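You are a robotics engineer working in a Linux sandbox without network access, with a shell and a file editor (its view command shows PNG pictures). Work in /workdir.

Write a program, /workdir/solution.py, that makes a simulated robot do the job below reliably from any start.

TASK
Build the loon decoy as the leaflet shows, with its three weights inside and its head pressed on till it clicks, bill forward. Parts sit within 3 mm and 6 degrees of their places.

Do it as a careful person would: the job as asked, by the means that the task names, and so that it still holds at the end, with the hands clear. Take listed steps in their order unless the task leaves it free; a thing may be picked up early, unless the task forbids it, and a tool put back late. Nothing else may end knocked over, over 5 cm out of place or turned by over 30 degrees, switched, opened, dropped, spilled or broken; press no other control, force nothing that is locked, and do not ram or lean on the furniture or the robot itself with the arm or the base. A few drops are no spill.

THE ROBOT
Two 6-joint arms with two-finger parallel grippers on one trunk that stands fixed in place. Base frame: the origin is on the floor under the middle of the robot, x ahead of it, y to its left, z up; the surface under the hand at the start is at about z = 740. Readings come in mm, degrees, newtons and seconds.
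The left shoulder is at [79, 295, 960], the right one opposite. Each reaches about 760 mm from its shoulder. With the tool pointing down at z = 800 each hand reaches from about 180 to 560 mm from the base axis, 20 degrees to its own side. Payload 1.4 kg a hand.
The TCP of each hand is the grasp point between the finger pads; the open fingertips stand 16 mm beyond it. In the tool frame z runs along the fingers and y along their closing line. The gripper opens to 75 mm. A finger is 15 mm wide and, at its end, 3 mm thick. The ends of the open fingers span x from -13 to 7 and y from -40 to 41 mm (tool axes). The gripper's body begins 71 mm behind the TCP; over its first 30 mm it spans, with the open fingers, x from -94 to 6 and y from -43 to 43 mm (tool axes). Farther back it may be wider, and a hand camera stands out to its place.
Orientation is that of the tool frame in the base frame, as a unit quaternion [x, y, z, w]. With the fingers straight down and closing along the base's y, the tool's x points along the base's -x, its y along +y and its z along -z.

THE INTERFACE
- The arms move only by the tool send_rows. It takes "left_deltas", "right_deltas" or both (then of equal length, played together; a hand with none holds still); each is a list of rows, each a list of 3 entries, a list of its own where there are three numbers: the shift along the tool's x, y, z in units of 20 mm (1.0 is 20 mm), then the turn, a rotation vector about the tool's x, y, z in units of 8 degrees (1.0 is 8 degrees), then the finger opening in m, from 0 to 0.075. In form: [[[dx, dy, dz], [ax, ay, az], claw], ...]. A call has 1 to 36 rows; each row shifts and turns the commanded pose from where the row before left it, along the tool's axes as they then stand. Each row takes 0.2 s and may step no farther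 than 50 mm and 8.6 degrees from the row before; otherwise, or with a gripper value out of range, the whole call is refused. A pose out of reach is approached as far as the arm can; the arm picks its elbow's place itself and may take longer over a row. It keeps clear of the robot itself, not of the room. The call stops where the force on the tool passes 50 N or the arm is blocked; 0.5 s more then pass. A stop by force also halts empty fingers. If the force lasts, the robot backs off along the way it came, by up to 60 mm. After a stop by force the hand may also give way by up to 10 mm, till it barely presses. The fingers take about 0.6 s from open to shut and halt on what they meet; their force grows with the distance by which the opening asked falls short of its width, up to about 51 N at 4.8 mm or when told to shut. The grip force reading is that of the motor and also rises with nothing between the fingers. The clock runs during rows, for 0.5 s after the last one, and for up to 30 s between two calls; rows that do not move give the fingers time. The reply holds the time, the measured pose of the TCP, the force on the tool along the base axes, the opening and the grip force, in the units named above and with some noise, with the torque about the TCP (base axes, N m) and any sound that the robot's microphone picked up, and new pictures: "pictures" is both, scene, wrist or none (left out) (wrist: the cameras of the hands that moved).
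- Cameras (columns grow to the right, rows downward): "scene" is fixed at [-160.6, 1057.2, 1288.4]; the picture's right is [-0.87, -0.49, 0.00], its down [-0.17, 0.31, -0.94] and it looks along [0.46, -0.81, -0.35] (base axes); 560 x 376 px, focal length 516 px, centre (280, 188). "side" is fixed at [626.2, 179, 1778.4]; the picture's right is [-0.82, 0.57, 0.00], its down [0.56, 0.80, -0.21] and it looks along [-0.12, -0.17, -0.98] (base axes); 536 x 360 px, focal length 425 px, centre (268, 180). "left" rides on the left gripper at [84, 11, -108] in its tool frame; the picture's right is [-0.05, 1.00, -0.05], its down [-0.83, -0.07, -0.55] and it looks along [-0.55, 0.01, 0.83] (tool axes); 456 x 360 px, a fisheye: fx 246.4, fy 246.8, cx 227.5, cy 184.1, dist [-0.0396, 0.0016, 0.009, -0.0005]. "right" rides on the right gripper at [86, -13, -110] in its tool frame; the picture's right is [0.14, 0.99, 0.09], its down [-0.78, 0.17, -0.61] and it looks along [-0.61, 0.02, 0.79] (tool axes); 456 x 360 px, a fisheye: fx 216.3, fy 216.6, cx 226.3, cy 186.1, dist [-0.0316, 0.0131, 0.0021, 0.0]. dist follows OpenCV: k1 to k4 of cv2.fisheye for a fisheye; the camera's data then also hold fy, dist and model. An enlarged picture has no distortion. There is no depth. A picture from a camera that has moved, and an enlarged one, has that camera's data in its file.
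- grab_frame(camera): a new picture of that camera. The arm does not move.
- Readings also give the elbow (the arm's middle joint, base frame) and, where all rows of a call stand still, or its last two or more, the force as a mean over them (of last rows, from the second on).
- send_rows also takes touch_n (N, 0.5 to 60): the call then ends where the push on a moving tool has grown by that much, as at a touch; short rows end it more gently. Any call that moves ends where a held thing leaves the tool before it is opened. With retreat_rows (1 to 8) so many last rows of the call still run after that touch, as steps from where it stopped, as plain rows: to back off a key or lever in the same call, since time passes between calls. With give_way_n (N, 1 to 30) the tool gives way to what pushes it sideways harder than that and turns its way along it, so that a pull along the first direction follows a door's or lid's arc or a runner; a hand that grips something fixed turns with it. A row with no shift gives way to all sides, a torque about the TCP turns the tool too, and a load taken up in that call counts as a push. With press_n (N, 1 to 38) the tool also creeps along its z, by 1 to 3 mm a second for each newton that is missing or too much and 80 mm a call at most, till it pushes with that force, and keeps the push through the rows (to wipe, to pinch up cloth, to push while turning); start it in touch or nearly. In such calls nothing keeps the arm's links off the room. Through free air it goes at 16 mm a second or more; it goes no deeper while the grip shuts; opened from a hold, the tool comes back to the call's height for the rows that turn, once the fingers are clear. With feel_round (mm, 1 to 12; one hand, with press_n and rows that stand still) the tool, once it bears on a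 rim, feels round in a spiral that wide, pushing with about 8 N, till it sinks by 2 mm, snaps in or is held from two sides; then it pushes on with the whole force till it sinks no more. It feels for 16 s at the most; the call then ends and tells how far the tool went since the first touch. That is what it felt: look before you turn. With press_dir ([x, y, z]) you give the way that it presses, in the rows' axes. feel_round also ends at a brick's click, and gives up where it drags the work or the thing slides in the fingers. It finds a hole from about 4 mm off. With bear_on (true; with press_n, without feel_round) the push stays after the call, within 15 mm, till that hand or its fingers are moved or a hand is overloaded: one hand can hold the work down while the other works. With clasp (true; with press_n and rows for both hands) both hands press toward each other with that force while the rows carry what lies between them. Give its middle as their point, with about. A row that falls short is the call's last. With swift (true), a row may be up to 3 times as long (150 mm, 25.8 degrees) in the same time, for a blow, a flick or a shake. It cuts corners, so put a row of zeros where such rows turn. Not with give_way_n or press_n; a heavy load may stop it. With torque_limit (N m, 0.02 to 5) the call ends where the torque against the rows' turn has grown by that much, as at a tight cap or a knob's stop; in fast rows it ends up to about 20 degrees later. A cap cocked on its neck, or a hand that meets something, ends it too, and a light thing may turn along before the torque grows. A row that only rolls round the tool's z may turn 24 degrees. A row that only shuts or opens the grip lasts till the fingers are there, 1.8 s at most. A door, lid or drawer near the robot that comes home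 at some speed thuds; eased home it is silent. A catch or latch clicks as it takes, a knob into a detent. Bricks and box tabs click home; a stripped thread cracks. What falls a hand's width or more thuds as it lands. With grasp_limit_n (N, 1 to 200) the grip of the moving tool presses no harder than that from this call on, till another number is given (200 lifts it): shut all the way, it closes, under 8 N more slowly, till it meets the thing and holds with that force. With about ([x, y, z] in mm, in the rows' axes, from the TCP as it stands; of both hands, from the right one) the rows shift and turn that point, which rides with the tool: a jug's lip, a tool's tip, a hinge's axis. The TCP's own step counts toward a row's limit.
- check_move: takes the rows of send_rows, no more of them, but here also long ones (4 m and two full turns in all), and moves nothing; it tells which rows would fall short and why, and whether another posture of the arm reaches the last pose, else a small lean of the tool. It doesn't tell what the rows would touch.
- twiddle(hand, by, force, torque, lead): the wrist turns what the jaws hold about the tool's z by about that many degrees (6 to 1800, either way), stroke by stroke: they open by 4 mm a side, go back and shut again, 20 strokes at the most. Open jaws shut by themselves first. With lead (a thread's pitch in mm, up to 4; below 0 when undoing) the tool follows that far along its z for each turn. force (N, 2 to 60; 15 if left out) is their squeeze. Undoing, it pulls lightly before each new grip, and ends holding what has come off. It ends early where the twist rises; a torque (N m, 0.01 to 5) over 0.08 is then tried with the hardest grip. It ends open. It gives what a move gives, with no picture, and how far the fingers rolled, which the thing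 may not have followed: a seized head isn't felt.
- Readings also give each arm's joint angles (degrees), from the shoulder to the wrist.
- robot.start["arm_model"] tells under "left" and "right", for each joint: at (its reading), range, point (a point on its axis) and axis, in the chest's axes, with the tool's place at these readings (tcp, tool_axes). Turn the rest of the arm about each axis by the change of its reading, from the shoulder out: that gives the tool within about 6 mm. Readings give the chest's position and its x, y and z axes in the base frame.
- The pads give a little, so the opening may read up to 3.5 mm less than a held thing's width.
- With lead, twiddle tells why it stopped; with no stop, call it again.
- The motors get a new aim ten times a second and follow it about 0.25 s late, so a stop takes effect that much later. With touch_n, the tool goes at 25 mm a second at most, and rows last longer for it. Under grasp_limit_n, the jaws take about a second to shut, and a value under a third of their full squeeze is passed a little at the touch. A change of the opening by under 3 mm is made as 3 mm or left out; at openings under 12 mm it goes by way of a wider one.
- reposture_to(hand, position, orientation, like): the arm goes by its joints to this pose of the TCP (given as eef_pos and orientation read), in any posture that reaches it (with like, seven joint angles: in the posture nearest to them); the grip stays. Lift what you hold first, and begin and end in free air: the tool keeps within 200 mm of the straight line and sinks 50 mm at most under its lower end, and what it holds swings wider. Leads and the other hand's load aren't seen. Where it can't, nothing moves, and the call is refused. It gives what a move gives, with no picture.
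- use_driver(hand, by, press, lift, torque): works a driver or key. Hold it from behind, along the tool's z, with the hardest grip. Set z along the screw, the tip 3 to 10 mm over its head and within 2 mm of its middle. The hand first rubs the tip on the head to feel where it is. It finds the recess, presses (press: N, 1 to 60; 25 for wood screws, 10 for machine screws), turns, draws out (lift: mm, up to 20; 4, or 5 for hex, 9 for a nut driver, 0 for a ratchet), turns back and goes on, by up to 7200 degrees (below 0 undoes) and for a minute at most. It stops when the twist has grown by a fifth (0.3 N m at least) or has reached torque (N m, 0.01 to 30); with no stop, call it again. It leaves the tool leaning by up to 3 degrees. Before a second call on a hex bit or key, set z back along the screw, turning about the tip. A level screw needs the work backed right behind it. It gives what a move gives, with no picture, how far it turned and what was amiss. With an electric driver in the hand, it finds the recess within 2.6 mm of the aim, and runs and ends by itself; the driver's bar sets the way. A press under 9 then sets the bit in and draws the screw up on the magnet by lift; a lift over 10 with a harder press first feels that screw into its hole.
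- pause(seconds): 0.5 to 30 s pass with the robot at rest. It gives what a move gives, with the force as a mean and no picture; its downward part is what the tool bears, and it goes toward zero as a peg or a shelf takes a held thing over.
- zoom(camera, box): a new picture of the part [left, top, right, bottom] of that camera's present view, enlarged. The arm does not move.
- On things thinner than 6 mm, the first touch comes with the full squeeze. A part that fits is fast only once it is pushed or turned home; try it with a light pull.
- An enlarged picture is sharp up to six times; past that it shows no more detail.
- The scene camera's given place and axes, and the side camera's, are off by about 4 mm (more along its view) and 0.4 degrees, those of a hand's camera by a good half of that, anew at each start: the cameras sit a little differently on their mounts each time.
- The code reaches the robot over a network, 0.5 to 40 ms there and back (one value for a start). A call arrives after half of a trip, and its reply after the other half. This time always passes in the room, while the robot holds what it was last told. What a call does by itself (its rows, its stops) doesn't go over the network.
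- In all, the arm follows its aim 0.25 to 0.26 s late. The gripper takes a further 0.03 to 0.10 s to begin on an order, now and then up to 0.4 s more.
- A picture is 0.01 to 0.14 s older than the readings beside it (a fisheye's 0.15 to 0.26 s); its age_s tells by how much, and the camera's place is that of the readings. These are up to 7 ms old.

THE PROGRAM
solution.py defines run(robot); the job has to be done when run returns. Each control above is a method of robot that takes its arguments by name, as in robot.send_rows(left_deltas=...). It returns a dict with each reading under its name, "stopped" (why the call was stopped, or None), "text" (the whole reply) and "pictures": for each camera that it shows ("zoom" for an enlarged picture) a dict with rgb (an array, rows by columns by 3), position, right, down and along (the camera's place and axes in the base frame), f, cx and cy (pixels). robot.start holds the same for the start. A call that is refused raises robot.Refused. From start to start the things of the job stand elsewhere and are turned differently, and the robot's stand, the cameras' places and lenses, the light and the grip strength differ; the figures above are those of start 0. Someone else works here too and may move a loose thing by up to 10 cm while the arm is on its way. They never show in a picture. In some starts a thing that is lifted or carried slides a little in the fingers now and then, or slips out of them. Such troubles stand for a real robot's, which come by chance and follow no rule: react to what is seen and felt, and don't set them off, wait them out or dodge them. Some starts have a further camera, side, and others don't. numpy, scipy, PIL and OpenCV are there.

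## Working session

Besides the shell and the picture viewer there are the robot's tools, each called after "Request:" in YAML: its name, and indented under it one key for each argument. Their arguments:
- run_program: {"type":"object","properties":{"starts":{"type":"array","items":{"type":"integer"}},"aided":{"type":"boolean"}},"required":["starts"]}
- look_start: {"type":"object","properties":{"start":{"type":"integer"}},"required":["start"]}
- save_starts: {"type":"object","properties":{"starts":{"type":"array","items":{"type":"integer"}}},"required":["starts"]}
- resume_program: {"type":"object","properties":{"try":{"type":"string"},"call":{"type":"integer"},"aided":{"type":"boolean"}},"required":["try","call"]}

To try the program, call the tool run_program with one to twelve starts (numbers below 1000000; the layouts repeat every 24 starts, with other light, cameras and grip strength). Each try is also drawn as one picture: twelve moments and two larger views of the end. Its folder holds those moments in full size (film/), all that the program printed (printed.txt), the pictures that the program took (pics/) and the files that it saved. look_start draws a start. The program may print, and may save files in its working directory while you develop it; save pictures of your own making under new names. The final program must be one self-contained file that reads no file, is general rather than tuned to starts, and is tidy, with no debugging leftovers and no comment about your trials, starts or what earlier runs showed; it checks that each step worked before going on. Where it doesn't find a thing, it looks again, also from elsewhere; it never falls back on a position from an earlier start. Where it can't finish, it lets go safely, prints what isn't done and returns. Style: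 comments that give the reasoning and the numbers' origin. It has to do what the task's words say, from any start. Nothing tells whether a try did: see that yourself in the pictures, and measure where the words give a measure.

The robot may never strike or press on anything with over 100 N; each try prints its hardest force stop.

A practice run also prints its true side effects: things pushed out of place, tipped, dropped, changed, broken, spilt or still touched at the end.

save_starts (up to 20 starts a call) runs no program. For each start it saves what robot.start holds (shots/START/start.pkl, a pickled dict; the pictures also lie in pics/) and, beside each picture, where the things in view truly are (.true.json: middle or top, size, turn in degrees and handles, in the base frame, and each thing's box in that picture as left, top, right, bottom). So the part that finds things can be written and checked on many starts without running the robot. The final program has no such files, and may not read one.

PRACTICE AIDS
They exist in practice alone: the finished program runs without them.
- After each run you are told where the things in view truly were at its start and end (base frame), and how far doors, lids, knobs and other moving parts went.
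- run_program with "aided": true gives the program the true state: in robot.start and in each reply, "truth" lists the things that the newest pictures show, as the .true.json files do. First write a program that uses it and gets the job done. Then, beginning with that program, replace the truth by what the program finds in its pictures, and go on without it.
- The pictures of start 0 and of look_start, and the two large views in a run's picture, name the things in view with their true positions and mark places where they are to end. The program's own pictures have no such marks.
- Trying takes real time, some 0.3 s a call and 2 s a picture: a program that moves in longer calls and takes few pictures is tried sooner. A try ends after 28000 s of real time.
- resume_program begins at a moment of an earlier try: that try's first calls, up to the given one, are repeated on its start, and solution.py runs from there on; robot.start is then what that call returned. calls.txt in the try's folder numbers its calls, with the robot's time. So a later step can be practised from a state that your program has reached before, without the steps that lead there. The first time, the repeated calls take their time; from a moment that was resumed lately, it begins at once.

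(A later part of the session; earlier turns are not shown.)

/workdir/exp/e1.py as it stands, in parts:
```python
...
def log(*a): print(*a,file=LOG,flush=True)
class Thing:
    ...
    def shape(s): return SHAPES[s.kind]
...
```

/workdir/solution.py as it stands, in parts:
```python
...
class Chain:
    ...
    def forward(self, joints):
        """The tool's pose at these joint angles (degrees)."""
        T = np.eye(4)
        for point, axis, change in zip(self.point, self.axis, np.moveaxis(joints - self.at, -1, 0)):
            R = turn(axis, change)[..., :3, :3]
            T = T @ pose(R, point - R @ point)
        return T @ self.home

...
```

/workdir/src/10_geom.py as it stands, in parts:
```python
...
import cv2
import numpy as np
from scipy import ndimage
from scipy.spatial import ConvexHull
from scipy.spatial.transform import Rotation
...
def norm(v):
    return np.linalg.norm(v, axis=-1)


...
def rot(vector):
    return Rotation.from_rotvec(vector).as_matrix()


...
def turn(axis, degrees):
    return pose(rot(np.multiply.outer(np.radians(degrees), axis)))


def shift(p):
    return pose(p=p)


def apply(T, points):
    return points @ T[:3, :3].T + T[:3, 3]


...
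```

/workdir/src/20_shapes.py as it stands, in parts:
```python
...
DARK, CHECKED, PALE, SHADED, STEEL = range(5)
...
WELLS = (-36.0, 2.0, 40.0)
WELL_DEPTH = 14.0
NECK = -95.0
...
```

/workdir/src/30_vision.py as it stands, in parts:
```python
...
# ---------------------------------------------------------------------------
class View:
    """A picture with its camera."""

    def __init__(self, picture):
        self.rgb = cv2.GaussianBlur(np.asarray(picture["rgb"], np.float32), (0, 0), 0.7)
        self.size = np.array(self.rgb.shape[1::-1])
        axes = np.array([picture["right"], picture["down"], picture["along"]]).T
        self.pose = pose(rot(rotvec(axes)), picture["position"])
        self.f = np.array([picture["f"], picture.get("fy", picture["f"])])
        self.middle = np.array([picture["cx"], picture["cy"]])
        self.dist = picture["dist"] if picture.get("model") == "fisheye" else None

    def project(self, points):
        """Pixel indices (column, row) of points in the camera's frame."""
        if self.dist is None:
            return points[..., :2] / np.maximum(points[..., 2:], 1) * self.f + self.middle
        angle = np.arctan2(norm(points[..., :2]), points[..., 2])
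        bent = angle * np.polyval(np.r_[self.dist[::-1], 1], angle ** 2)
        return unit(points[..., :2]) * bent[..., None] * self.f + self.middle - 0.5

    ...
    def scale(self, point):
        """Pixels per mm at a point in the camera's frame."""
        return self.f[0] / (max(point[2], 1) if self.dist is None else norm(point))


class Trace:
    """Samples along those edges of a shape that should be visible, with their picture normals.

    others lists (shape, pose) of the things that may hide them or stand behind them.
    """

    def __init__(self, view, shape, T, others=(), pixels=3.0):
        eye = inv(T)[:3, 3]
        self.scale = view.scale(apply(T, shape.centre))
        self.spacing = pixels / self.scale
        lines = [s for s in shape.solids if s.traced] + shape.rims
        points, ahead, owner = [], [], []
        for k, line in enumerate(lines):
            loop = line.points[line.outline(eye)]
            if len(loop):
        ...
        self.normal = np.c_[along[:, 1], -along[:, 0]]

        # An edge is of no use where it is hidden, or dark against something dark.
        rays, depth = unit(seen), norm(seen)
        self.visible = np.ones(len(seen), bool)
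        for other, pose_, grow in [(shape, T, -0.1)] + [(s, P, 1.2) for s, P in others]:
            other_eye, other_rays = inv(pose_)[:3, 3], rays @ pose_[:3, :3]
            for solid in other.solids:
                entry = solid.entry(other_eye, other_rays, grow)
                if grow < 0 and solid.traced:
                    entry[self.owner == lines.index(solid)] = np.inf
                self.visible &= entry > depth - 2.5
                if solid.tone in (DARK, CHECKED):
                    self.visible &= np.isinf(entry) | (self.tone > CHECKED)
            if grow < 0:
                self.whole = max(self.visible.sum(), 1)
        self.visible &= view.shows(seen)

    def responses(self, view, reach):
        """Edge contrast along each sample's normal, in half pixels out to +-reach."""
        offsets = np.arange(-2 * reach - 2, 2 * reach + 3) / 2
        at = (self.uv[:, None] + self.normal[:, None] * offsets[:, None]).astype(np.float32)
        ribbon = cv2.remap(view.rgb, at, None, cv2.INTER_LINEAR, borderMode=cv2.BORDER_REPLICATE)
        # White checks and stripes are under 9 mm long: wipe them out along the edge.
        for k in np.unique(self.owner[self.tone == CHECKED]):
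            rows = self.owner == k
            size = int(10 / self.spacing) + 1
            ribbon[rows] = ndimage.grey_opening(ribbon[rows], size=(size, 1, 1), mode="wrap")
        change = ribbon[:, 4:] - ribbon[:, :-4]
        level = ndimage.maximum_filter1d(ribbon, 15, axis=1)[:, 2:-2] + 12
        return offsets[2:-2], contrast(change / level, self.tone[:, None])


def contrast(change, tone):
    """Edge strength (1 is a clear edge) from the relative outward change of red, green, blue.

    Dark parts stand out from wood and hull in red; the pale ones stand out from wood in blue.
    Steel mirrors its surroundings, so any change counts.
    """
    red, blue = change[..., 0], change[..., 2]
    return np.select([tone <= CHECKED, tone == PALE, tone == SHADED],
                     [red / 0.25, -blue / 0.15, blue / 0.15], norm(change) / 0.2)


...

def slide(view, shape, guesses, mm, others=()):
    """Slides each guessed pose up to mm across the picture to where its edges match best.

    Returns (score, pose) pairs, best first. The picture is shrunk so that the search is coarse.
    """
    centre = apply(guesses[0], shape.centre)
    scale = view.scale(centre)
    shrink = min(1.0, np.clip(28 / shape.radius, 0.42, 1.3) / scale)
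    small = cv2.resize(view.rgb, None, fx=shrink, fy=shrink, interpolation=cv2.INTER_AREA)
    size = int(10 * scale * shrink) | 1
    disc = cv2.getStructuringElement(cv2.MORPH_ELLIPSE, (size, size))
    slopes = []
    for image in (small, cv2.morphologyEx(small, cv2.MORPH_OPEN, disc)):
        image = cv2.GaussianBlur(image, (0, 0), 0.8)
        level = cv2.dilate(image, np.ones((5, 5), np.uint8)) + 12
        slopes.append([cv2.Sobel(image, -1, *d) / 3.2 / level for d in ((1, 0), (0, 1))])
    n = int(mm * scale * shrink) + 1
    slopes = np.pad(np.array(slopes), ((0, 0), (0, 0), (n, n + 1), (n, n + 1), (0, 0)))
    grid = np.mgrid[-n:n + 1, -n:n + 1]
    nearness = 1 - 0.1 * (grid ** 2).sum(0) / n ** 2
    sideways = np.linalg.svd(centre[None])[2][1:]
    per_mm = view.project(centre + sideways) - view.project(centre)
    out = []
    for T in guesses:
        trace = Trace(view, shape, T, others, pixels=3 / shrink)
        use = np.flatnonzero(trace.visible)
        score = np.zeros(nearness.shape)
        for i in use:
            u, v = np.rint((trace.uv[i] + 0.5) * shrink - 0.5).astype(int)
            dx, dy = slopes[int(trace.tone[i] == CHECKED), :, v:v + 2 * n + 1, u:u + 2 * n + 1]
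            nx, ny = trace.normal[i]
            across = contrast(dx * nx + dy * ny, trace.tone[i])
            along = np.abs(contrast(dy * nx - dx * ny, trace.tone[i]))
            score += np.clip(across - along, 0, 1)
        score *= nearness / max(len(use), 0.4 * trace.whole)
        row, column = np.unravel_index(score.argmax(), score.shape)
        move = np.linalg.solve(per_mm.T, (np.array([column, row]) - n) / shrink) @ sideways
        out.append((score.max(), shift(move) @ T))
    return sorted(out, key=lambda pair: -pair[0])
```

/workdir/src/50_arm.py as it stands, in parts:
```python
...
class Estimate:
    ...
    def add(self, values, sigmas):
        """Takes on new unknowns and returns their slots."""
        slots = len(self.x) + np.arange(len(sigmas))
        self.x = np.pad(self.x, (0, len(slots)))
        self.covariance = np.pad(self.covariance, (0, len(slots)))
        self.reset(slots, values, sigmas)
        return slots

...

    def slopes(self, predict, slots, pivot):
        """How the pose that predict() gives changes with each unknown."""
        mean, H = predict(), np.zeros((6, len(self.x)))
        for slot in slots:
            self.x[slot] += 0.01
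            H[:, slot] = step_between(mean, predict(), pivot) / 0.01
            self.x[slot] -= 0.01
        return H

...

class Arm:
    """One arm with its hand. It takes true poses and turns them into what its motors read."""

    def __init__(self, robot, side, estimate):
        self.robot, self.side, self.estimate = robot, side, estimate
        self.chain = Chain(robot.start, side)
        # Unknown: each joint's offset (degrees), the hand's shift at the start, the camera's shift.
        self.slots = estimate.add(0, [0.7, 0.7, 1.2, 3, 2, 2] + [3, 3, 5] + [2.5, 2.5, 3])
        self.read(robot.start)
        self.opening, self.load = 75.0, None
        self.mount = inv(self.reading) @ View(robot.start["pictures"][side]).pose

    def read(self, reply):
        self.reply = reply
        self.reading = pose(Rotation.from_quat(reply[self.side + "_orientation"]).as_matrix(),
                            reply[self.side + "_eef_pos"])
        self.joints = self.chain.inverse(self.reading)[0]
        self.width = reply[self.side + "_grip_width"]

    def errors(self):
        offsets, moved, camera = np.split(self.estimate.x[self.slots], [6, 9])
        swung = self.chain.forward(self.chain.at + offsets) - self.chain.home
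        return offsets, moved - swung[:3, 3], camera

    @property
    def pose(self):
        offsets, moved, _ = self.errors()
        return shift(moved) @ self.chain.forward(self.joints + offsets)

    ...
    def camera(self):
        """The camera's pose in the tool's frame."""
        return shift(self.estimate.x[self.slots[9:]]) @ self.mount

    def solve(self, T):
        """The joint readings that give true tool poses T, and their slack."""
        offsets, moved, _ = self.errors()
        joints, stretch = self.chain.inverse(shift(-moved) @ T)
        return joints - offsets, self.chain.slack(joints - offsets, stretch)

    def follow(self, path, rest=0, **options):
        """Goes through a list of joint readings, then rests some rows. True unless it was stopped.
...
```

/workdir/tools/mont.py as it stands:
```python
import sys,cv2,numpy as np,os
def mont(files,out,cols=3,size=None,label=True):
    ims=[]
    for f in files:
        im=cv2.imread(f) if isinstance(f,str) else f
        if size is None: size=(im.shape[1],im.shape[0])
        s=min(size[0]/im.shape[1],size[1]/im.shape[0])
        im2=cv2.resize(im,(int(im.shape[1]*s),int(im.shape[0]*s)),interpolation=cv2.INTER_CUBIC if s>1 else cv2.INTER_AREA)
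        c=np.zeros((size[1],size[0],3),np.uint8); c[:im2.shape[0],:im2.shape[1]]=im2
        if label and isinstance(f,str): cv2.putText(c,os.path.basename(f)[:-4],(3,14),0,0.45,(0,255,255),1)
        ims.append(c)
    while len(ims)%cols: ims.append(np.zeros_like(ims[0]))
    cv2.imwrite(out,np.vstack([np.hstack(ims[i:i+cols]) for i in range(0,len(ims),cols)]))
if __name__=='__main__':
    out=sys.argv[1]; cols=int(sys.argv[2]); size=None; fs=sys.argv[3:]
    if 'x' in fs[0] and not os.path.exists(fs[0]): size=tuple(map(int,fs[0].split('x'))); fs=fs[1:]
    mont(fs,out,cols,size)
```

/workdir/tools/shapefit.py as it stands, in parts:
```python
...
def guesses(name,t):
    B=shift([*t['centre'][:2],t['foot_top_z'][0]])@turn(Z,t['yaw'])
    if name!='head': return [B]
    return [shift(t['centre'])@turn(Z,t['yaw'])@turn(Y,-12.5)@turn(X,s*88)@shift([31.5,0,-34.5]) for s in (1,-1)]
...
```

Request:
run_program:
  starts: [8]
  aided: true

```text
start 8: the program crashed; ended at 419 s after 342 calls; force stops 2, the hardest at 59 N; side effects: loon collar is still touched; picture: runs/010_start8/film.png
truly, at the start (base frame, mm): decoy hull middle [429.0, -210.0, 784.0], turned -98.0 degrees; decoy wing middle [494.0, 46.0, 758.0], turned -96.0 degrees; decoy wing middle [398.0, 79.0, 758.0], turned -91.0 degrees; ballast weight middle [586.0, -322.0, 759.0], turned -155.0 degrees; ballast weight middle [464.0, -371.0, 759.0], turned -154.0 degrees; ballast weight middle [406.0, -489.0, 759.0], turned 0.0 degrees; decoy back middle [578.0, -186.0, 768.0], turned -99.0 degrees; decoy tail middle [334.0, -82.0, 758.0], turned 53.0 degrees; striped collar middle [312.0, -262.0, 754.0], turned 107.0 degrees; decoy head middle [309.0, -409.0, 759.0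], turned 21.0 degrees; reel rung middle [416.0, 286.0, 776.0], turned -142.0 degrees; reel rung middle [551.0, 265.0, 776.0], turned -91.0 degrees
truly, at the end (base frame, mm): decoy hull middle [444.0, -211.0, 784.0], turned -98.0 degrees; decoy wing middle [552.0, 28.0, 758.0], turned -92.0 degrees; decoy wing middle [338.0, -210.0, 757.0], turned -91.0 degrees; ballast weight middle [438.0, -250.0, 787.0], turned -8.0 degrees; ballast weight middle [444.0, -214.0, 787.0], turned 25.0 degrees; ballast weight middle [453.0, -175.0, 793.0], turned 79.0 degrees; decoy back middle [448.0, -213.0, 822.0], turned -102.0 degrees; decoy tail middle [428.0, -323.0, 798.0], turned -98.0 degrees; striped collar middle [289.0, -270.0, 754.0], turned 116.0 degrees; decoy head middle [309.0, -409.0, 759.0], turned 21.0 degrees; decoy leaflet middle [739.0, -327.0, 878.0], turned -93.0 degrees
Traceback (most recent call last):
  File "solution.py", line 737, in run
    a.settle(shift([0,0,28])@T); a.move(T,8); a.settle(T,1); a.grip(0); log('width',a.width,a.reply[a.side+'_grasp_force'])
                                              ~~~~~~~~^^^^^
  File "solution.py", line 648, in settle
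    raise Setback("the arm was stopped: " + self.reply["stopped"])
<run_path>.Setback: the arm was stopped: stopped in row 1 (right hand): the force on the tool passed its limit at 59 N (the readings are from after the stop); the commanded pose is now the measured one
```

```bash
cd /workdir && d=$(ls -d runs/* | tail -1); echo $d; cat $d/log.txt | cut -c1-190
```

```text
runs/010_start8
===== wing right 30
tips 0.83535665 1.0 [ 0.    0.    0.    0.    0.    0.    0.    0.    0.    0.94  1.85 -0.83]
  see wing+ sup 0.97 shown 0.86 [0.44 0.47 0.36] [-0.06 -1.36 -0.44]
  see wing- sup 0.50 shown 0.87 [-5.59 -4.64 -5.37] [ 0.65  0.98 -2.33]
  see wing+ sup 0.03 shown 0.97 [ 0.31 -0.97 -0.14] [ 0.13  0.19 -0.09]
width 0.0 38.3
True None 0.0
  see wing+ sup 0.09 shown 0.81 [-0.05  1.82 -0.04] [-0.31  3.   -3.24]
  see wing+ sup 0.24 shown 0.81 [ 2.55 -0.03  0.36] [ 0.68  0.35 -0.16]
  see hull sup 0.99 shown 0.44 [ 1.08  1.31 -2.8 ] [ 0.26 -0.02 -0.25]
 rel [ 1.46 -0.68 58.95] [0.87 0.46 0.27]
  see wing+ sup 0.08 shown 0.81 [-0.4  -1.71  0.51] [ 0.94 -0.08  0.42]
  see hull sup 0.93 shown 0.53 [-0.52  0.43 -0.14] [-0.55 -0.07  0.29]
 rel [ 0.7  -2.19 27.97] [1.3  0.26 0.02]
  see wing+ sup 0.02 shown 0.81 [-0.37 -0.91  1.32] [-0.11  0.19  0.98]
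  see hull sup 0.88 shown 0.55 [ 0.02  0.13 -0.21] [-0.28 -0.12  0.11]
 rel [-0.82 -0.27 23.9 ] [-0.03  0.29  0.9 ]
 DOWN True None [ 0.33 -1.8  -0.84] [-0.2, -1.0, 2.4] ['time_s: 55.6']
TRUTH decoy wing [-252.8    88.68    0.  ] 6.0 0
TRUTH decoy wing [-281.87  -70.92    0.  ] 7.0 0
  see hull sup 0.10 shown 0.64 [-0.26 -0.03  0.94] [ 0.06  0.38 -0.07]
  see wing+ sup 0.09 shown 0.91 [ 0.67  0.87 -0.26] [ 0.03 -0.01 -0.35]
 after [ 0.87  0.93 -1.13] [-0.03 -0.39 -0.28]
TRUTH decoy wing [-251.7    73.69    0.  ] 6.0 0
TRUTH decoy wing [-280.78  -85.91    0.  ] 7.0 0
===== wing right 15
tips 0.96629214 1.0 [-0.36  0.3   0.05 -0.62 -1.19 -0.65  0.47  0.05  0.93  0.97  1.84 -0.98]
  see wing+ sup 0.42 shown 0.97 [-1.68  3.55  1.5 ] [ 0.25 -0.37  3.95]
  see wing- sup 0.92 shown 0.97 [-1.65 -1.39  1.97] [-0.44  0.1   0.38]
  see wing- sup 0.82 shown 1.00 [0.89 0.46 1.54] [-0.42  0.03 -0.14]
width 31.8 53.7
True None 31.7
  see wing- sup 0.86 shown 0.82 [ 0.64 -0.69  0.14] [-0.49 -0.07 -0.01]
  see wing- sup 0.92 shown 0.82 [-0.1   0.16 -0.07] [-0.91 -0.12  0.01]
  see hull sup 0.93 shown 0.43 [ 0.3  12.77 -1.25] [-0.98 -0.36 -0.31]
 rel [ -0.86 -13.04  55.02] [0.44 0.28 0.23]
  see wing- sup 0.86 shown 0.82 [ 0.18 -0.16  0.05] [ 1.01  0.03 -0.03]
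  see hull sup 0.18 shown 0.28 [ 0.95 -0.54  0.6 ] [ 0.09  0.25 -0.08]
 rel [-1.24  9.37 27.78] [ 0.07 -0.42  0.06]
  see wing- sup 0.83 shown 0.82 [0.04 0.03 0.06] [-0.25 -0.02 -0.01]
  see hull sup 0.18 shown 0.33 [0.72 1.06 0.71] [0.12 0.26 0.16]
 rel [-0.7   0.08 21.88] [-0.12  0.01 -0.35]
 DOWN False stopped in row 6 (right hand): the force on the tool changed by as much as was asked; the commanded pose now lies on the row's line, as far along as the tool got [ 0.81 -1.41 16.
TRUTH decoy wing [-251.7    73.69    0.  ] 6.0 0
TRUTH decoy wing [ 18.27 -50.95  58.  ] 0.0 1
  see hull sup 0.30 shown 0.40 [0.87 5.41 1.34] [ 0.74 -0.33 -1.23]
  see wing- sup 0.11 shown 0.96 [ 0.71 -1.23 -0.01] [-0.04 -0.02 -0.18]
 after [ 0.84 -6.3  -0.84] [-0.78  0.31  1.05]
TRUTH decoy wing [-251.7    73.69    0.  ] 6.0 0
TRUTH decoy wing [  15.15 -115.01   -5.  ] 15.0 168
===== weight right 0
tips 0.92636096 0.7 [-0.64  0.46  0.69 -1.25 -1.39 -1.6  -0.77  0.58  0.87  0.94  1.88 -0.97]
  see weight sup 0.79 shown 1.00 [ 2.39  0.54 -0.57] [-0.01 -0.03 -0.24]
  see weight sup 0.87 shown 1.00 [ 0.6   0.62 -1.02] [ 0.1   0.04 -0.07]
width 21.1 54.2
True None 21.1
  see weight sup 0.88 shown 0.75 [-0.14 -1.78  0.22] [-0.18 -0.42  0.39]
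  see weight sup 0.88 shown 0.74 [ 0.13 -0.11 -0.17] [0.65 0.07 0.17]
  see hull sup 0.98 shown 0.37 [-3.8   5.42 -2.16] [-0.54  0.21  0.27]
 rel [-7.01 -2.74 51.54] [ 0.4  -0.73  0.03]
  see weight sup 0.88 shown 0.75 [-0.29 -0.41 -0.7 ] [0.44 0.07 0.12]
  see hull sup 0.93 shown 0.32 [-0.37  3.24 -1.52] [-0.78  0.21  0.4 ]
 rel [-1.47  1.68 22.19] [0.43 0.14 0.11]
  see weight sup 0.92 shown 0.75 [-0.1   0.02  0.13] [-0.2   0.25  0.43]
  see hull sup 0.97 shown 0.31 [-1.74  1.69 -0.69] [-0.87  0.22  0.45]
 rel [ 0.36 -1.16 18.47] [-0.25  0.12  0.14]
 DOWN True None [ 0.11 -0.1   1.55] [-3.0, -1.1, 5.7] ['time_s: 179.8']
TRUTH ballast weight [39.46 -0.51 27.  ] 90.0 2
TRUTH ballast weight [155.66  42.07   0.  ] -56.0 0
TRUTH ballast weight [280.58   1.06   0.  ] 98.0 0
  see hull sup 0.95 shown 0.34 [-0.48  1.8  -1.6 ] [-0.47  0.25  0.27]
  see weight sup 0.79 shown 0.73 [ 2.34  0.12 -0.35] [0.14 0.05 0.02]
 after [ 0.42 -0.38  1.44] [-0.11 -0.42 -0.26]
TRUTH ballast weight [39.46 -0.51 28.  ] 90.0 0
TRUTH ballast weight [155.66  42.07   0.  ] -56.0 0
TRUTH ballast weight [280.58   1.06   0.  ] 98.0 0
===== weight right 0
tips 0.97727275 1.0 [-0.5   0.49  1.3  -1.82 -1.39 -3.   -0.89 -0.69  1.59  0.61  1.61 -0.7 ]
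  see weight sup 0.80 shown 1.00 [ 7.79 -5.68  0.39] [-0.2   0.15 -0.05]
  see weight sup 0.78 shown 1.00 [ 1.28 -2.23 -0.27] [-0.33 -0.07 -0.07]
width 20.6 53.7
True None 20.6
  see weight sup 0.88 shown 0.75 [0.79 0.38 0.37] [-1.76 -0.14 -0.07]
  see weight sup 0.90 shown 0.75 [-0.    0.12 -0.26] [-0.33  0.04  0.03]
  see hull sup 0.90 shown 0.43 [-0.65  8.34 -1.8 ] [-0.79 -0.1   0.46]
 rel [-6.2   5.15 50.65] [-0.67 -0.77  0.01]
  see weight sup 0.86 shown 0.75 [-0.14 -0.46  0.51] [-0.42 -0.26 -0.29]
  see hull sup 0.23 shown 0.29 [ 1.68  0.11 -1.08] [0.17 0.13 0.37]
 rel [ 7.81 -1.46 23.96] [ 0.04  0.7  -0.4 ]
  see weight sup 0.90 shown 0.74 [-0.09 -0.11  0.21] [ 0.15 -0.05  0.04]
  see hull sup 0.19 shown 0.29 [ 1.86  0.41 -0.16] [ 0.02 -0.33  0.07]
 rel [ 0.62 -0.06 17.11] [ 0.27 -0.6   0.39]
 DOWN False stopped in row 6 (right hand): the force on the tool changed by as much as was asked; the commanded pose now lies on the row's line, as far along as the tool got [-0.59 -0.56 12.
TRUTH ballast weight [39.46 -0.51 28.  ] 90.0 0
TRUTH ballast weight [ 3.23 -8.63 40.  ] 123.0 1
TRUTH ballast weight [280.58   1.06   0.  ] 98.0 0
  see hull sup 0.20 shown 0.43 [ 1.03  2.24 -1.2 ] [ 0.22 -0.3   0.02]
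  see weight sup 0.76 shown 0.74 [1.29 3.17 1.75] [-0.04  0.07 -0.05]
 after [-0.16  5.23  2.98] [ 0.32  0.11 -0.07]
TRUTH ballast weight [39.46 -0.51 28.  ] 90.0 0
TRUTH ballast weight [ 3.23 -8.63 40.  ] 123.0 0
TRUTH ballast weight [280.58   1.06   0.  ] 98.0 0
===== weight right 0
tips 0.9886364 1.0 [-0.22  0.67 -0.14 -0.71 -1.37 -2.72  0.1  -1.93  2.36  0.71  1.71 -0.85]
  see weight sup 0.83 shown 1.00 [-2.82 -4.18 -0.13] [-0.2   0.09  0.04]
  see weight sup 0.95 shown 1.00 [-0.65 -1.01  0.2 ] [-0.15  0.28 -0.15]
width 21.0 53.8
True None 21.0
  see weight sup 0.90 shown 0.75 [ 1.03  0.49 -0.68] [-0.37  1.48  0.1 ]
  see weight sup 0.94 shown 0.75 [ 0.25  0.18 -0.62] [-0.17  0.23  0.31]
  see hull sup 0.87 shown 0.35 [-0.25  8.83 -0.38] [-0.78 -0.5  -0.08]
 rel [-5.14  9.38 50.25] [-0.47 -0.74  0.6 ]
  see weight sup 0.98 shown 0.77 [-0.31 -0.19  0.34] [0.04 0.45 0.45]
  see hull sup 0.15 shown 0.13 [-1.14 -0.22  0.28] [-0.04 -0.25 -0.04]
 rel [ 3.62 -8.16 24.51] [0.37 0.82 0.53]
  see weight sup 0.96 shown 0.77 [ 0.28 -0.18 -0.15] [-1.23 -0.71  0.31]
  see hull sup 0.24 shown 0.18 [ 1.21  0.85 -0.21] [-0.02 -0.14 -0.01]
 rel [ 1.28  1.64 17.59] [-1.15 -0.53  0.25]
 DOWN False stopped in row 6 (right hand): the force on the tool changed by as much as was asked; the commanded pose now lies on the row's line, as far along as the tool got [-1.41 -0.69 12.
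TRUTH ballast weight [39.46 -0.51 28.  ] 90.0 0
TRUTH ballast weight [ 3.23 -8.63 40.  ] 123.0 0
TRUTH ballast weight [-34.1   -8.83  40.  ] 151.0 1
  see hull sup 0.84 shown 0.38 [-0.47  6.91 -0.26] [-0.44  0.05  0.04]
  see weight sup 0.41 shown 0.74 [-0.29 -2.25 -0.43] [ 0.04  0.   -0.03]
 after [-4.1   3.41 -0.24] [-0.36 -0.17 -0.07]
TRUTH ballast weight [39.32  0.48 28.  ] 90.0 0
TRUTH ballast weight [ 3.23 -8.63 40.  ] 123.0 0
TRUTH ballast weight [-37.89   3.76  27.  ] 177.0 60
===== tail right 0
tips 0.94382024 1.0 [-0.23  0.67 -0.72 -0.2  -1.5  -2.39 -0.2  -1.09  2.34  0.8   1.72 -1.  ]
  see tail sup 0.88 shown 1.00 [-0.81  3.11  0.46] [0.13 0.08 2.9 ]
  see tail sup 0.81 shown 1.00 [0.27 0.9  1.56] [0.1  0.46 0.31]
width 38.4 54.2
True None 38.4
  see tail sup 0.99 shown 0.78 [-0.63 -0.23  0.83] [ 0.74  0.79 -0.15]
  see tail sup 1.00 shown 0.72 [-0.15 -0.01  0.13] [ 0.23  0.15 -0.13]
  see hull sup 0.97 shown 0.08 [-1.63 -0.93 -0.4 ] [-0.33  0.2   0.22]
 rel [ 1.14  1.83 54.24] [ 0.6   0.06 -0.5 ]
  see tail sup 0.99 shown 0.65 [-0.06 -0.05  0.05] [-0.09 -0.02  0.03]
  see hull sup 1.00 shown 0.03 [-0.52 -0.07 -0.57] [0.   0.17 0.01]
 rel [-1.09  0.45 28.07] [-0.09  0.04  0.12]
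  see tail sup 1.00 shown 0.67 [ 0.29 -0.02 -0.31] [-0.3  -0.08  0.03]
  see hull sup 1.00 shown 0.03 [-0.39 -0.18 -0.52] [-0.    0.14 -0.03]
 rel [ 0.44 -0.15 21.15] [-0.54 -0.17  0.2 ]
 DOWN True None [1.39 0.68 0.75] [-0.2, 0.3, 1.9] ['time_s: 342.3']
TRUTH decoy tail [112.29  -1.39  40.  ] 0.0 3
  see hull sup 1.00 shown 0.07 [-0.35 -0.21 -0.81] [-0.    0.12 -0.14]
  see tail sup 0.94 shown 1.00 [-0.26 -0.04 -0.75] [-0.19  0.07 -0.19]
 after [0.06 0.41 0.29] [-0.19 -0.04 -0.05]
TRUTH decoy tail [113.14  -0.26  40.  ] 0.0 0
===== back right 30
tips 0.8876405 1.0 [-0.32  0.7  -0.85 -0.21 -1.48 -2.21 -0.04 -1.17  2.42  0.76  1.7  -0.9 ]
  see back sup 0.96 shown 1.00 [-1.2   0.37  0.55] [-0.17  0.2   2.1 ]
  see back sup 0.90 shown 1.00 [ 1.25  0.04 -0.65] [-0.51  0.33  0.02]
width 40.4 53.5
True None 40.4
  see back sup 0.92 shown 0.85 [0.25 0.4  1.57] [-0.18 -0.43 -0.38]
  see back sup 0.94 shown 0.47 [-0.08  0.01 -0.22] [ 0.66 -0.05  0.15]
  see hull sup 0.08 shown 0.04 [ 0.06 -0.3   0.06] [-0.01 -0.02 -0.05]
 rel [-0.02  0.81 59.88] [ 0.67 -0.13  0.19]
  see back sup 1.00 shown 0.37 [-0.08 -0.1  -0.1 ] [0.48 0.2  0.02]
  see hull sup 0.14 shown 0.07 [ 0.22  0.34 -0.25] [0.01 0.06 0.08]
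 rel [-0.53  0.   34.96] [0.55 0.21 0.07]
  see back sup 1.00 shown 0.35 [-0.07 -0.05 -0.01] [ 0.4   0.15 -0.29]
  see hull sup 0.10 shown 0.06 [-0.03  0.11 -0.13] [ 0.01  0.03 -0.  ]
 rel [-0.01  0.38 28.53] [ 0.39  0.2  -0.34]
 DOWN False stopped in row 10 (right hand): the force on the tool changed by as much as was asked; the commanded pose now lies on the row's line, as far along as the tool got [-4.14 13.32 14
TRUTH decoy back [-0.56  3.96 54.  ] 0.0 2
  see hull sup 0.22 shown 0.15 [ 0.51 -0.31 -0.76] [-0.17 -0.31 -0.14]
  see back sup 0.31 shown 0.25 [ 1.69 -0.89 -1.96] [-0.01 -0.34  0.12]
 after [ 1.32 -0.58 -1.22] [ 0.16 -0.03  0.26]
TRUTH decoy back [ 1.42  4.24 50.  ] -4.0 4
===== collar right 0
tips 0.95555556 1.0 [-0.33  0.7  -0.85 -0.24 -1.43 -2.21 -0.15 -1.17  2.38  0.79  1.72 -0.95]
  see collar sup 0.86 shown 1.00 [ 4.24 26.09  1.89] [ 0.02 -0.01 -0.4 ]
  see collar sup 0.33 shown 1.00 [0.99 0.26 1.04] [ 0.08  0.13 -0.37]
```

```bash
cd /workdir && d=runs/010_start8; ls $d | tr '\n' ' '; python3 tools/mont.py v/a.png 3 660x520 $d/k010* $d/k011* $d/k020* $d/k042* $d/k044* $d/k050*
```

```text
calls.txt film film.png k000_pre.jpg k001_held.jpg k002_hover.jpg k003_hover.jpg k004_hover.jpg k005_scene.jpg k006_after.jpg k007_scene.jpg k008_pre.jpg k009_held.jpg k010_hover.jpg k011_hover.jpg k012_hover.jpg k013_scene.jpg k014_after.jpg k015_scene.jpg k016_pre.jpg k017_held.jpg k018_hover.jpg k019_hover.jpg k020_hover.jpg k021_scene.jpg k022_after.jpg k023_scene.jpg k024_pre.jpg k025_held.jpg k026_hover.jpg k027_hover.jpg k028_hover.jpg k029_scene.jpg k030_after.jpg k031_scene.jpg k032_pre.jpg k033_held.jpg k034_hover.jpg k035_hover.jpg k036_hover.jpg k037_scene.jpg k038_after.jpg k039_scene.jpg k040_pre.jpg k041_held.jpg k042_hover.jpg k043_hover.jpg k044_hover.jpg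 k045_scene.jpg k046_after.jpg k047_scene.jpg k048_pre.jpg k049_held.jpg k050_hover.jpg k051_hover.jpg k052_hover.jpg k053_scene.jpg k054_after.jpg k055_scene.jpg k056_pre.jpg log.txt pics printed.txt solution.py 
```

View /workdir/v/a.png

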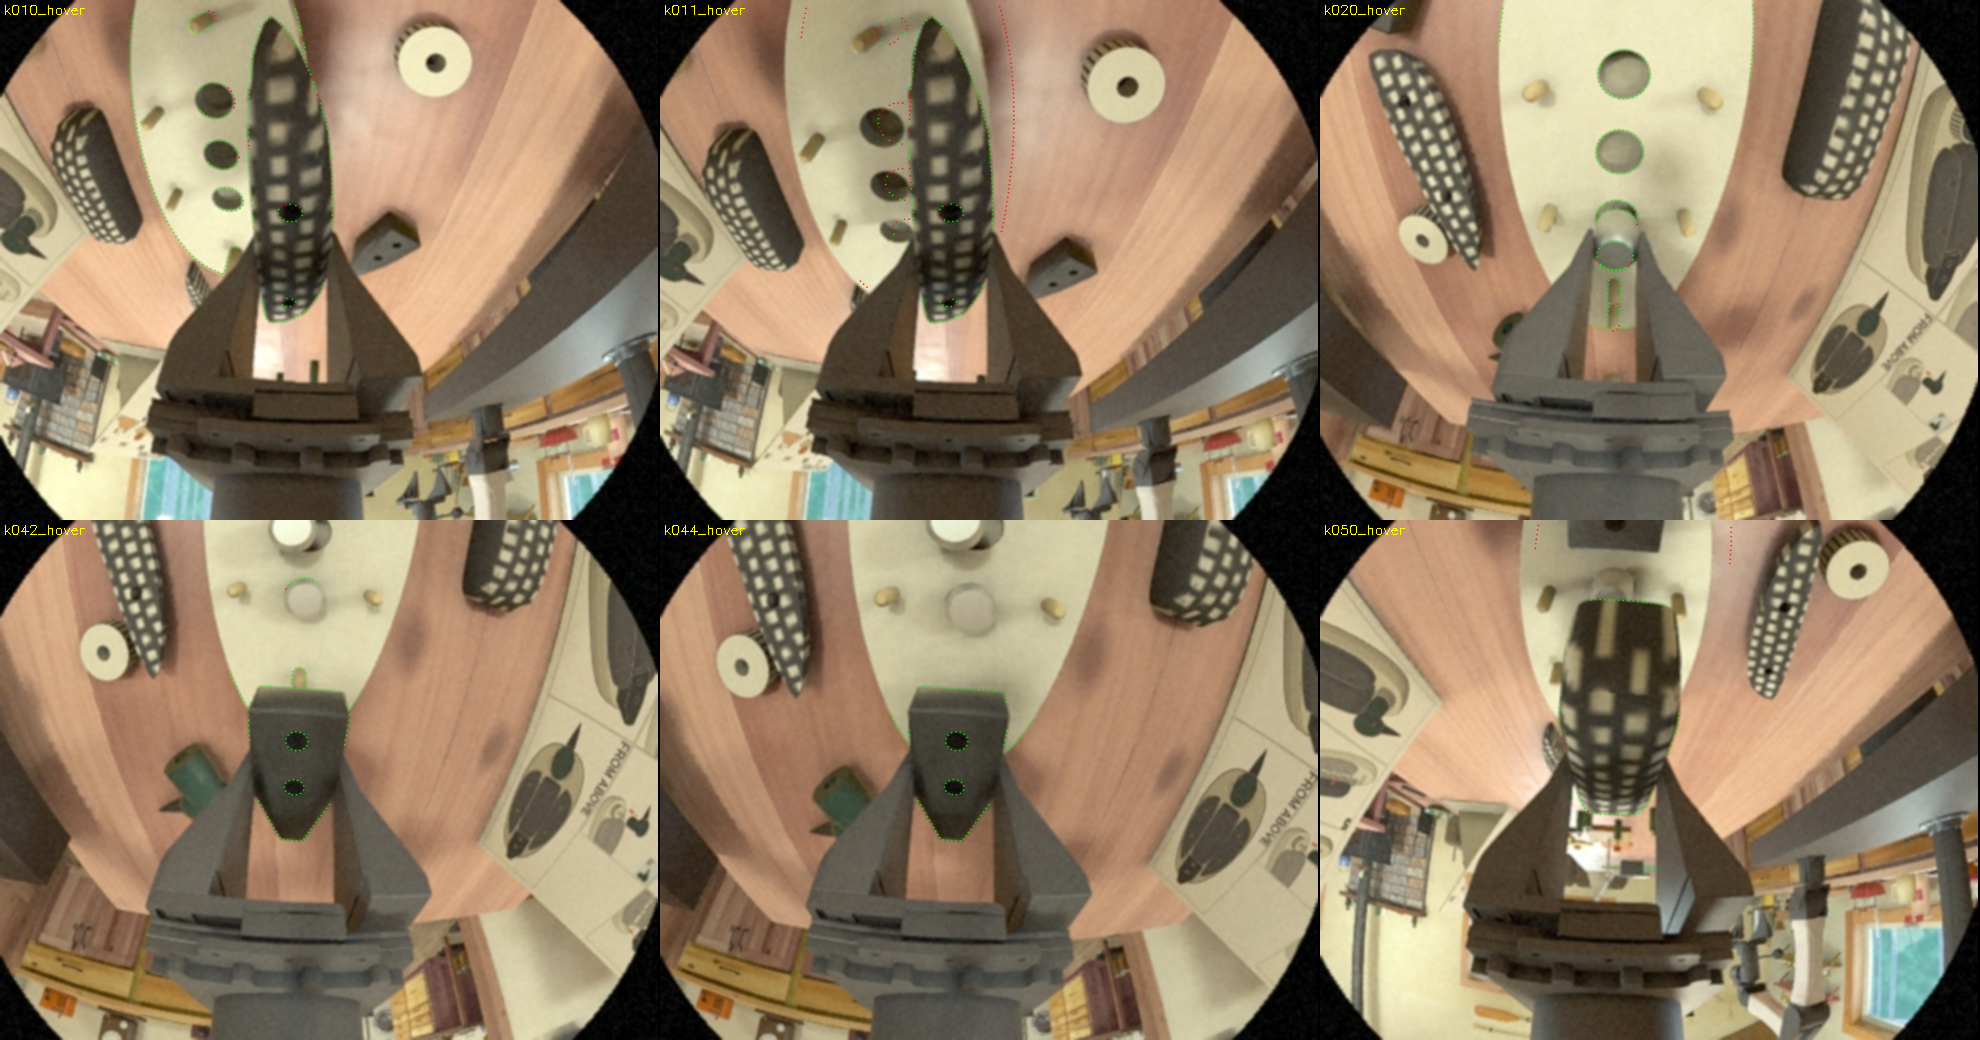

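```bash
cd /workdir && grep -c grab_frame runs/010_start8/calls.txt
python3 - <<'EOF'
p='src/30_vision.py'; s=open(p).read()
i=s.index('def slide(')
s=s[:i]+'''def slide(view, shape, guesses, mm, others=()):
    """Slides each guessed pose up to mm across the picture to where its edges match best.

    Returns (score, pose) pairs, best first. The picture is shrunk so that the search is coarse.
    """
    centre = apply(guesses[0], shape.centre)
    scale = view.scale(centre)
    shrink = 1.5 ** min(0, round(np.log(np.clip(28 / shape.radius, 0.42, 1.3) / scale) / 0.4))
    n = min(int(mm * scale * shrink) + 1, BORDER - 1)
    windows = sliding_window_view(view.slopes(shrink, int(10 * scale * shrink) | 1),
                                  (2 * n + 1, 2 * n + 1), axis=(1, 2))
    nearness = 1 - 0.05 * (np.mgrid[-n:n + 1, -n:n + 1] ** 2).sum(0) / n ** 2
    sideways = np.linalg.svd(centre[None])[2][1:]
    per_mm = view.project(centre + sideways) - view.project(centre)
    out = []
    for T in guesses:
        trace = Trace(view, shape, T, others, pixels=3 / shrink)
        score = np.zeros(nearness.shape)
        for tone in np.unique(trace.tone[trace.visible]):
            use = trace.visible & (trace.tone == tone)
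            u, v = np.rint((trace.uv[use] + 0.5) * shrink - 0.5).astype(int).T + BORDER - n
            dx, dy = windows[int(tone == CHECKED), v, u].transpose(1, 0, 3, 4, 2)
            nx, ny = trace.normal[use].T.astype(np.float32)[:, :, None, None, None]
            across, along = contrast(dx * nx + dy * ny, tone), contrast(dy * nx - dx * ny, tone)
            score += np.clip(across - np.abs(along), 0, 1).sum(0)
        score *= nearness / max(trace.visible.sum(), 0.4 * trace.whole)
        row, column = np.unravel_index(score.argmax(), score.shape)
        move = np.linalg.solve(per_mm.T, (np.array([column, row]) - n) / shrink) @ sideways
        out.append((score.max(), shift(move) @ T))
    return sorted(out, key=lambda pair: -pair[0])


'''
s=s.replace('''    red, blue = change[..., 0], change[..., 2]
    return np.select([tone <= CHECKED, tone == PALE, tone == SHADED],
                     [red / 0.25, -blue / 0.15, blue / 0.15], norm(change) / 0.2)
''','''    if tone == STEEL:
        return norm(change) / 0.2
    if tone in (DARK, CHECKED):
        return change[..., 0] / 0.25
    return change[..., 2] / (0.15 if tone == SHADED else -0.15)
''')
s=s.replace('''        return offsets[2:-2], contrast(change / level, self.tone[:, None])
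''','''        response = np.zeros(change.shape[:2])
        for tone in np.unique(self.tone):
            response[self.tone == tone] = contrast((change / level)[self.tone == tone], tone)
        return offsets[2:-2], response
''')
s=s.replace('''class View:
''','''BORDER = 64  # pixels of padding round a map of slopes


class View:
''')
s=s.replace('''if picture.get("model") == "fisheye" else None
''','''if picture.get("model") == "fisheye" else None
        self.slopes = functools.lru_cache(None)(self.find_slopes)
''')
s=s.replace('''if self.dist is None else norm(point))
''','''if self.dist is None else norm(point))

    def colours(self, points):
        """The colours at a grid of points."""
        return cv2.remap(self.rgb, self.project(points).astype(np.float32), None, cv2.INTER_LINEAR)

    def find_slopes(self, shrink, spots):
        """Relative colour gradients of the shrunk picture, as it is and without its light spots."""
        small = cv2.resize(self.rgb, None, fx=shrink, fy=shrink, interpolation=cv2.INTER_AREA)
        disc = cv2.getStructuringElement(cv2.MORPH_ELLIPSE, (spots, spots))
        both = []
        for image in (small, cv2.morphologyEx(small, cv2.MORPH_OPEN, disc)):
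            image = cv2.GaussianBlur(image, (0, 0), 0.8)
            level = 3.2 * (cv2.dilate(image, np.ones((5, 5), np.uint8)) + 12)
            both.append(np.stack([cv2.Sobel(image, -1, *d) / level for d in ((1, 0), (0, 1))], 2))
        return np.pad(both, [(0, 0)] + [(BORDER, BORDER)] * 2 + [(0, 0)] * 2)
''')
s=s.replace('''                entry = solid.entry(other_eye, other_rays, grow)
                if grow < 0 and solid.traced:
                    entry[self.owner == lines.index(solid)] = np.inf
                self.visible &= entry > depth - 2.5
''','''                test = self.owner != (lines.index(solid) if grow < 0 and solid.traced else -1)
                entry = np.full(len(rays), np.inf)
                entry[test] = solid.entry(other_eye, other_rays[test], grow)
                self.visible &= entry > depth - 2.5
''')
open(p,'w').write(s)
p='src/10_geom.py'; s=open(p).read()
s=s.replace("import numpy as np\n","import numpy as np\nfrom numpy.lib.stride_tricks import sliding_window_view\n")
open(p,'w').write(s)
p='src/20_shapes.py'; s=open(p).read()
s=s.replace("WELL_DEPTH = 14.0","WELL_DEPTH = 13.5")
open(p,'w').write(s)
p='src/50_arm.py'; s=open(p).read()
s=s.replace('''    def slopes(self, predict''','''    def fade(self, slots, kept, sigmas):
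        """Keeps only a share of what is known of errors that change by themselves."""
        self.x[slots] *= kept
        self.covariance[slots] *= kept
        self.covariance[:, slots] *= kept
        self.covariance[slots, slots] += (1 - kept ** 2) * np.square(sigmas)

    def slopes(self, predict''')
s=s.replace('''        self.slots = estimate.add(0, [0.7, 0.7, 1.2, 3, 2, 2] + [3, 3, 5] + [2.5, 2.5, 3])
        self.read(robot.start)
        self.opening, self.load = 75.0, None
''','''        self.slots = estimate.add(0, [0.7, 0.7, 1.2, 3, 2, 2, 3, 3, 5] + PLAY + [2.5, 2.5, 3])
        self.read(robot.start)
        self.opening, self.last_look = 75.0, self.joints
''')
s=s.replace("# Unknown: each joint's offset (degrees), the hand's shift at the start, the camera's shift.","# Unknown are the joints' offsets and the hand's shift, their play, and the camera's shift.")
s=s.replace('''        offsets, moved, camera = np.split(self.estimate.x[self.slots], [6, 9])
        swung = self.chain.forward(self.chain.at + offsets) - self.chain.home
        return offsets, moved - swung[:3, 3], camera
''','''        """The joints' offsets, and a shift that leaves the hand's first place nearly as read."""
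        offsets, moved = np.split(self.estimate.x[self.slots[:18]].reshape(2, 9).sum(0), [6])
        swung = self.chain.forward(self.chain.at + offsets) - self.chain.home
        return offsets, moved - swung[:3, 3]
''')
s=s.replace("offsets, moved, _ = self.errors()","offsets, moved = self.errors()").replace("self.slots[9:]","self.slots[18:]")
s=s.replace('''class Arm:
''','''# How much an arm's errors change with its posture: six joints (degrees) and a shift (mm).
PLAY = [0.15, 0.15, 0.25, 0.5, 0.5, 0.5, 0.8, 0.8, 0.8]


class Arm:
''')
s=s.rstrip('\n')+'''

    def look(self):
        """A picture from the hand, after a rest because the pictures lag behind the readings."""
        self.follow([], rest=1, pictures="wrist")
        kept = 0.97 * np.exp(-norm(self.joints - self.last_look) / 60)
        self.estimate.fade(self.slots[9:18], kept, PLAY)
        self.last_look = self.joints
        return View(self.reply["pictures"][self.side])

    def zoom(self, view, points):
        """An enlarged picture of these points of the camera's frame."""
        uv = np.clip(view.project(points), 0, view.size)
        half = np.maximum(np.ptp(uv, axis=0) / 2 + 12, 30)
        middle = (uv.min(0) + uv.max(0)) / 2
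        area = np.clip([middle - half, middle + half], 0, view.size).ravel()
        return View(self.robot.zoom(camera=self.side, box=area.tolist())["pictures"]["zoom"])


'''
open(p,'w').write(s)
EOF
cat > exp/e2.py <<'EOF'
import pickle
DOWN=turn(Y,180)
def lookouts(spot,height):
    # camera looks at spot along a line 12 degrees off the tool's z
    yaw,lean,toward=np.array(list(itertools.product(range(-90,91,30),(0,10,20,30,40),range(0,360,30))),float).T
    axis=np.c_[np.sin(np.radians(toward)),-np.cos(np.radians(toward)),0*toward]
    return shift(spot)@pose(rot(axis*np.radians(lean)[:,None]))@turn(Z,yaw)@turn(Y,12)@shift([0,0,height])@DOWN@shift([-85,0,109]),lean+abs(yaw)*.05
def run(robot):
    est=Estimate(); A=[Arm(robot,k,est) for k in('left','right')]; park=[-75,0,100,70,90,0]
    def go(a,q): 
        if not a.follow(np.linspace(a.joints,q,int(abs(q-a.joints).max()/5)+2)[1:]): print(a.reply['stopped'])
    out=dict(start=robot.start,views=[])
    for a in A: go(a,np.array(park))
    tr={}
    for c in('scene','side'):
        for t in robot.grab_frame(camera=c)['truth']: tr[t['name'],tuple(t['centre'])]=t
    out['truth']=list(tr.values())
    for a,spots in zip(A,([(340,230),(580,230),(460,0)],[(340,-380),(580,-380),(600,-100),(340,-100)])):
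        a.opening=0
        for s in spots:
            T,c=lookouts(np.r_[s,740],360); q,sl=a.solve(T); c=c+1e3*(sl<6)+1e3*(T[:,2,3]<740+190); i=c.argmin(); 
            go(a,q[i]); a.look(); out['views'].append((a.side,s,c[i],a.reply))
        go(a,np.array(park))
    pickle.dump(out,open('log.pkl','wb'))
EOF
cat src/[1-5]*.py exp/e2.py > solution.py
```

```text
2
```

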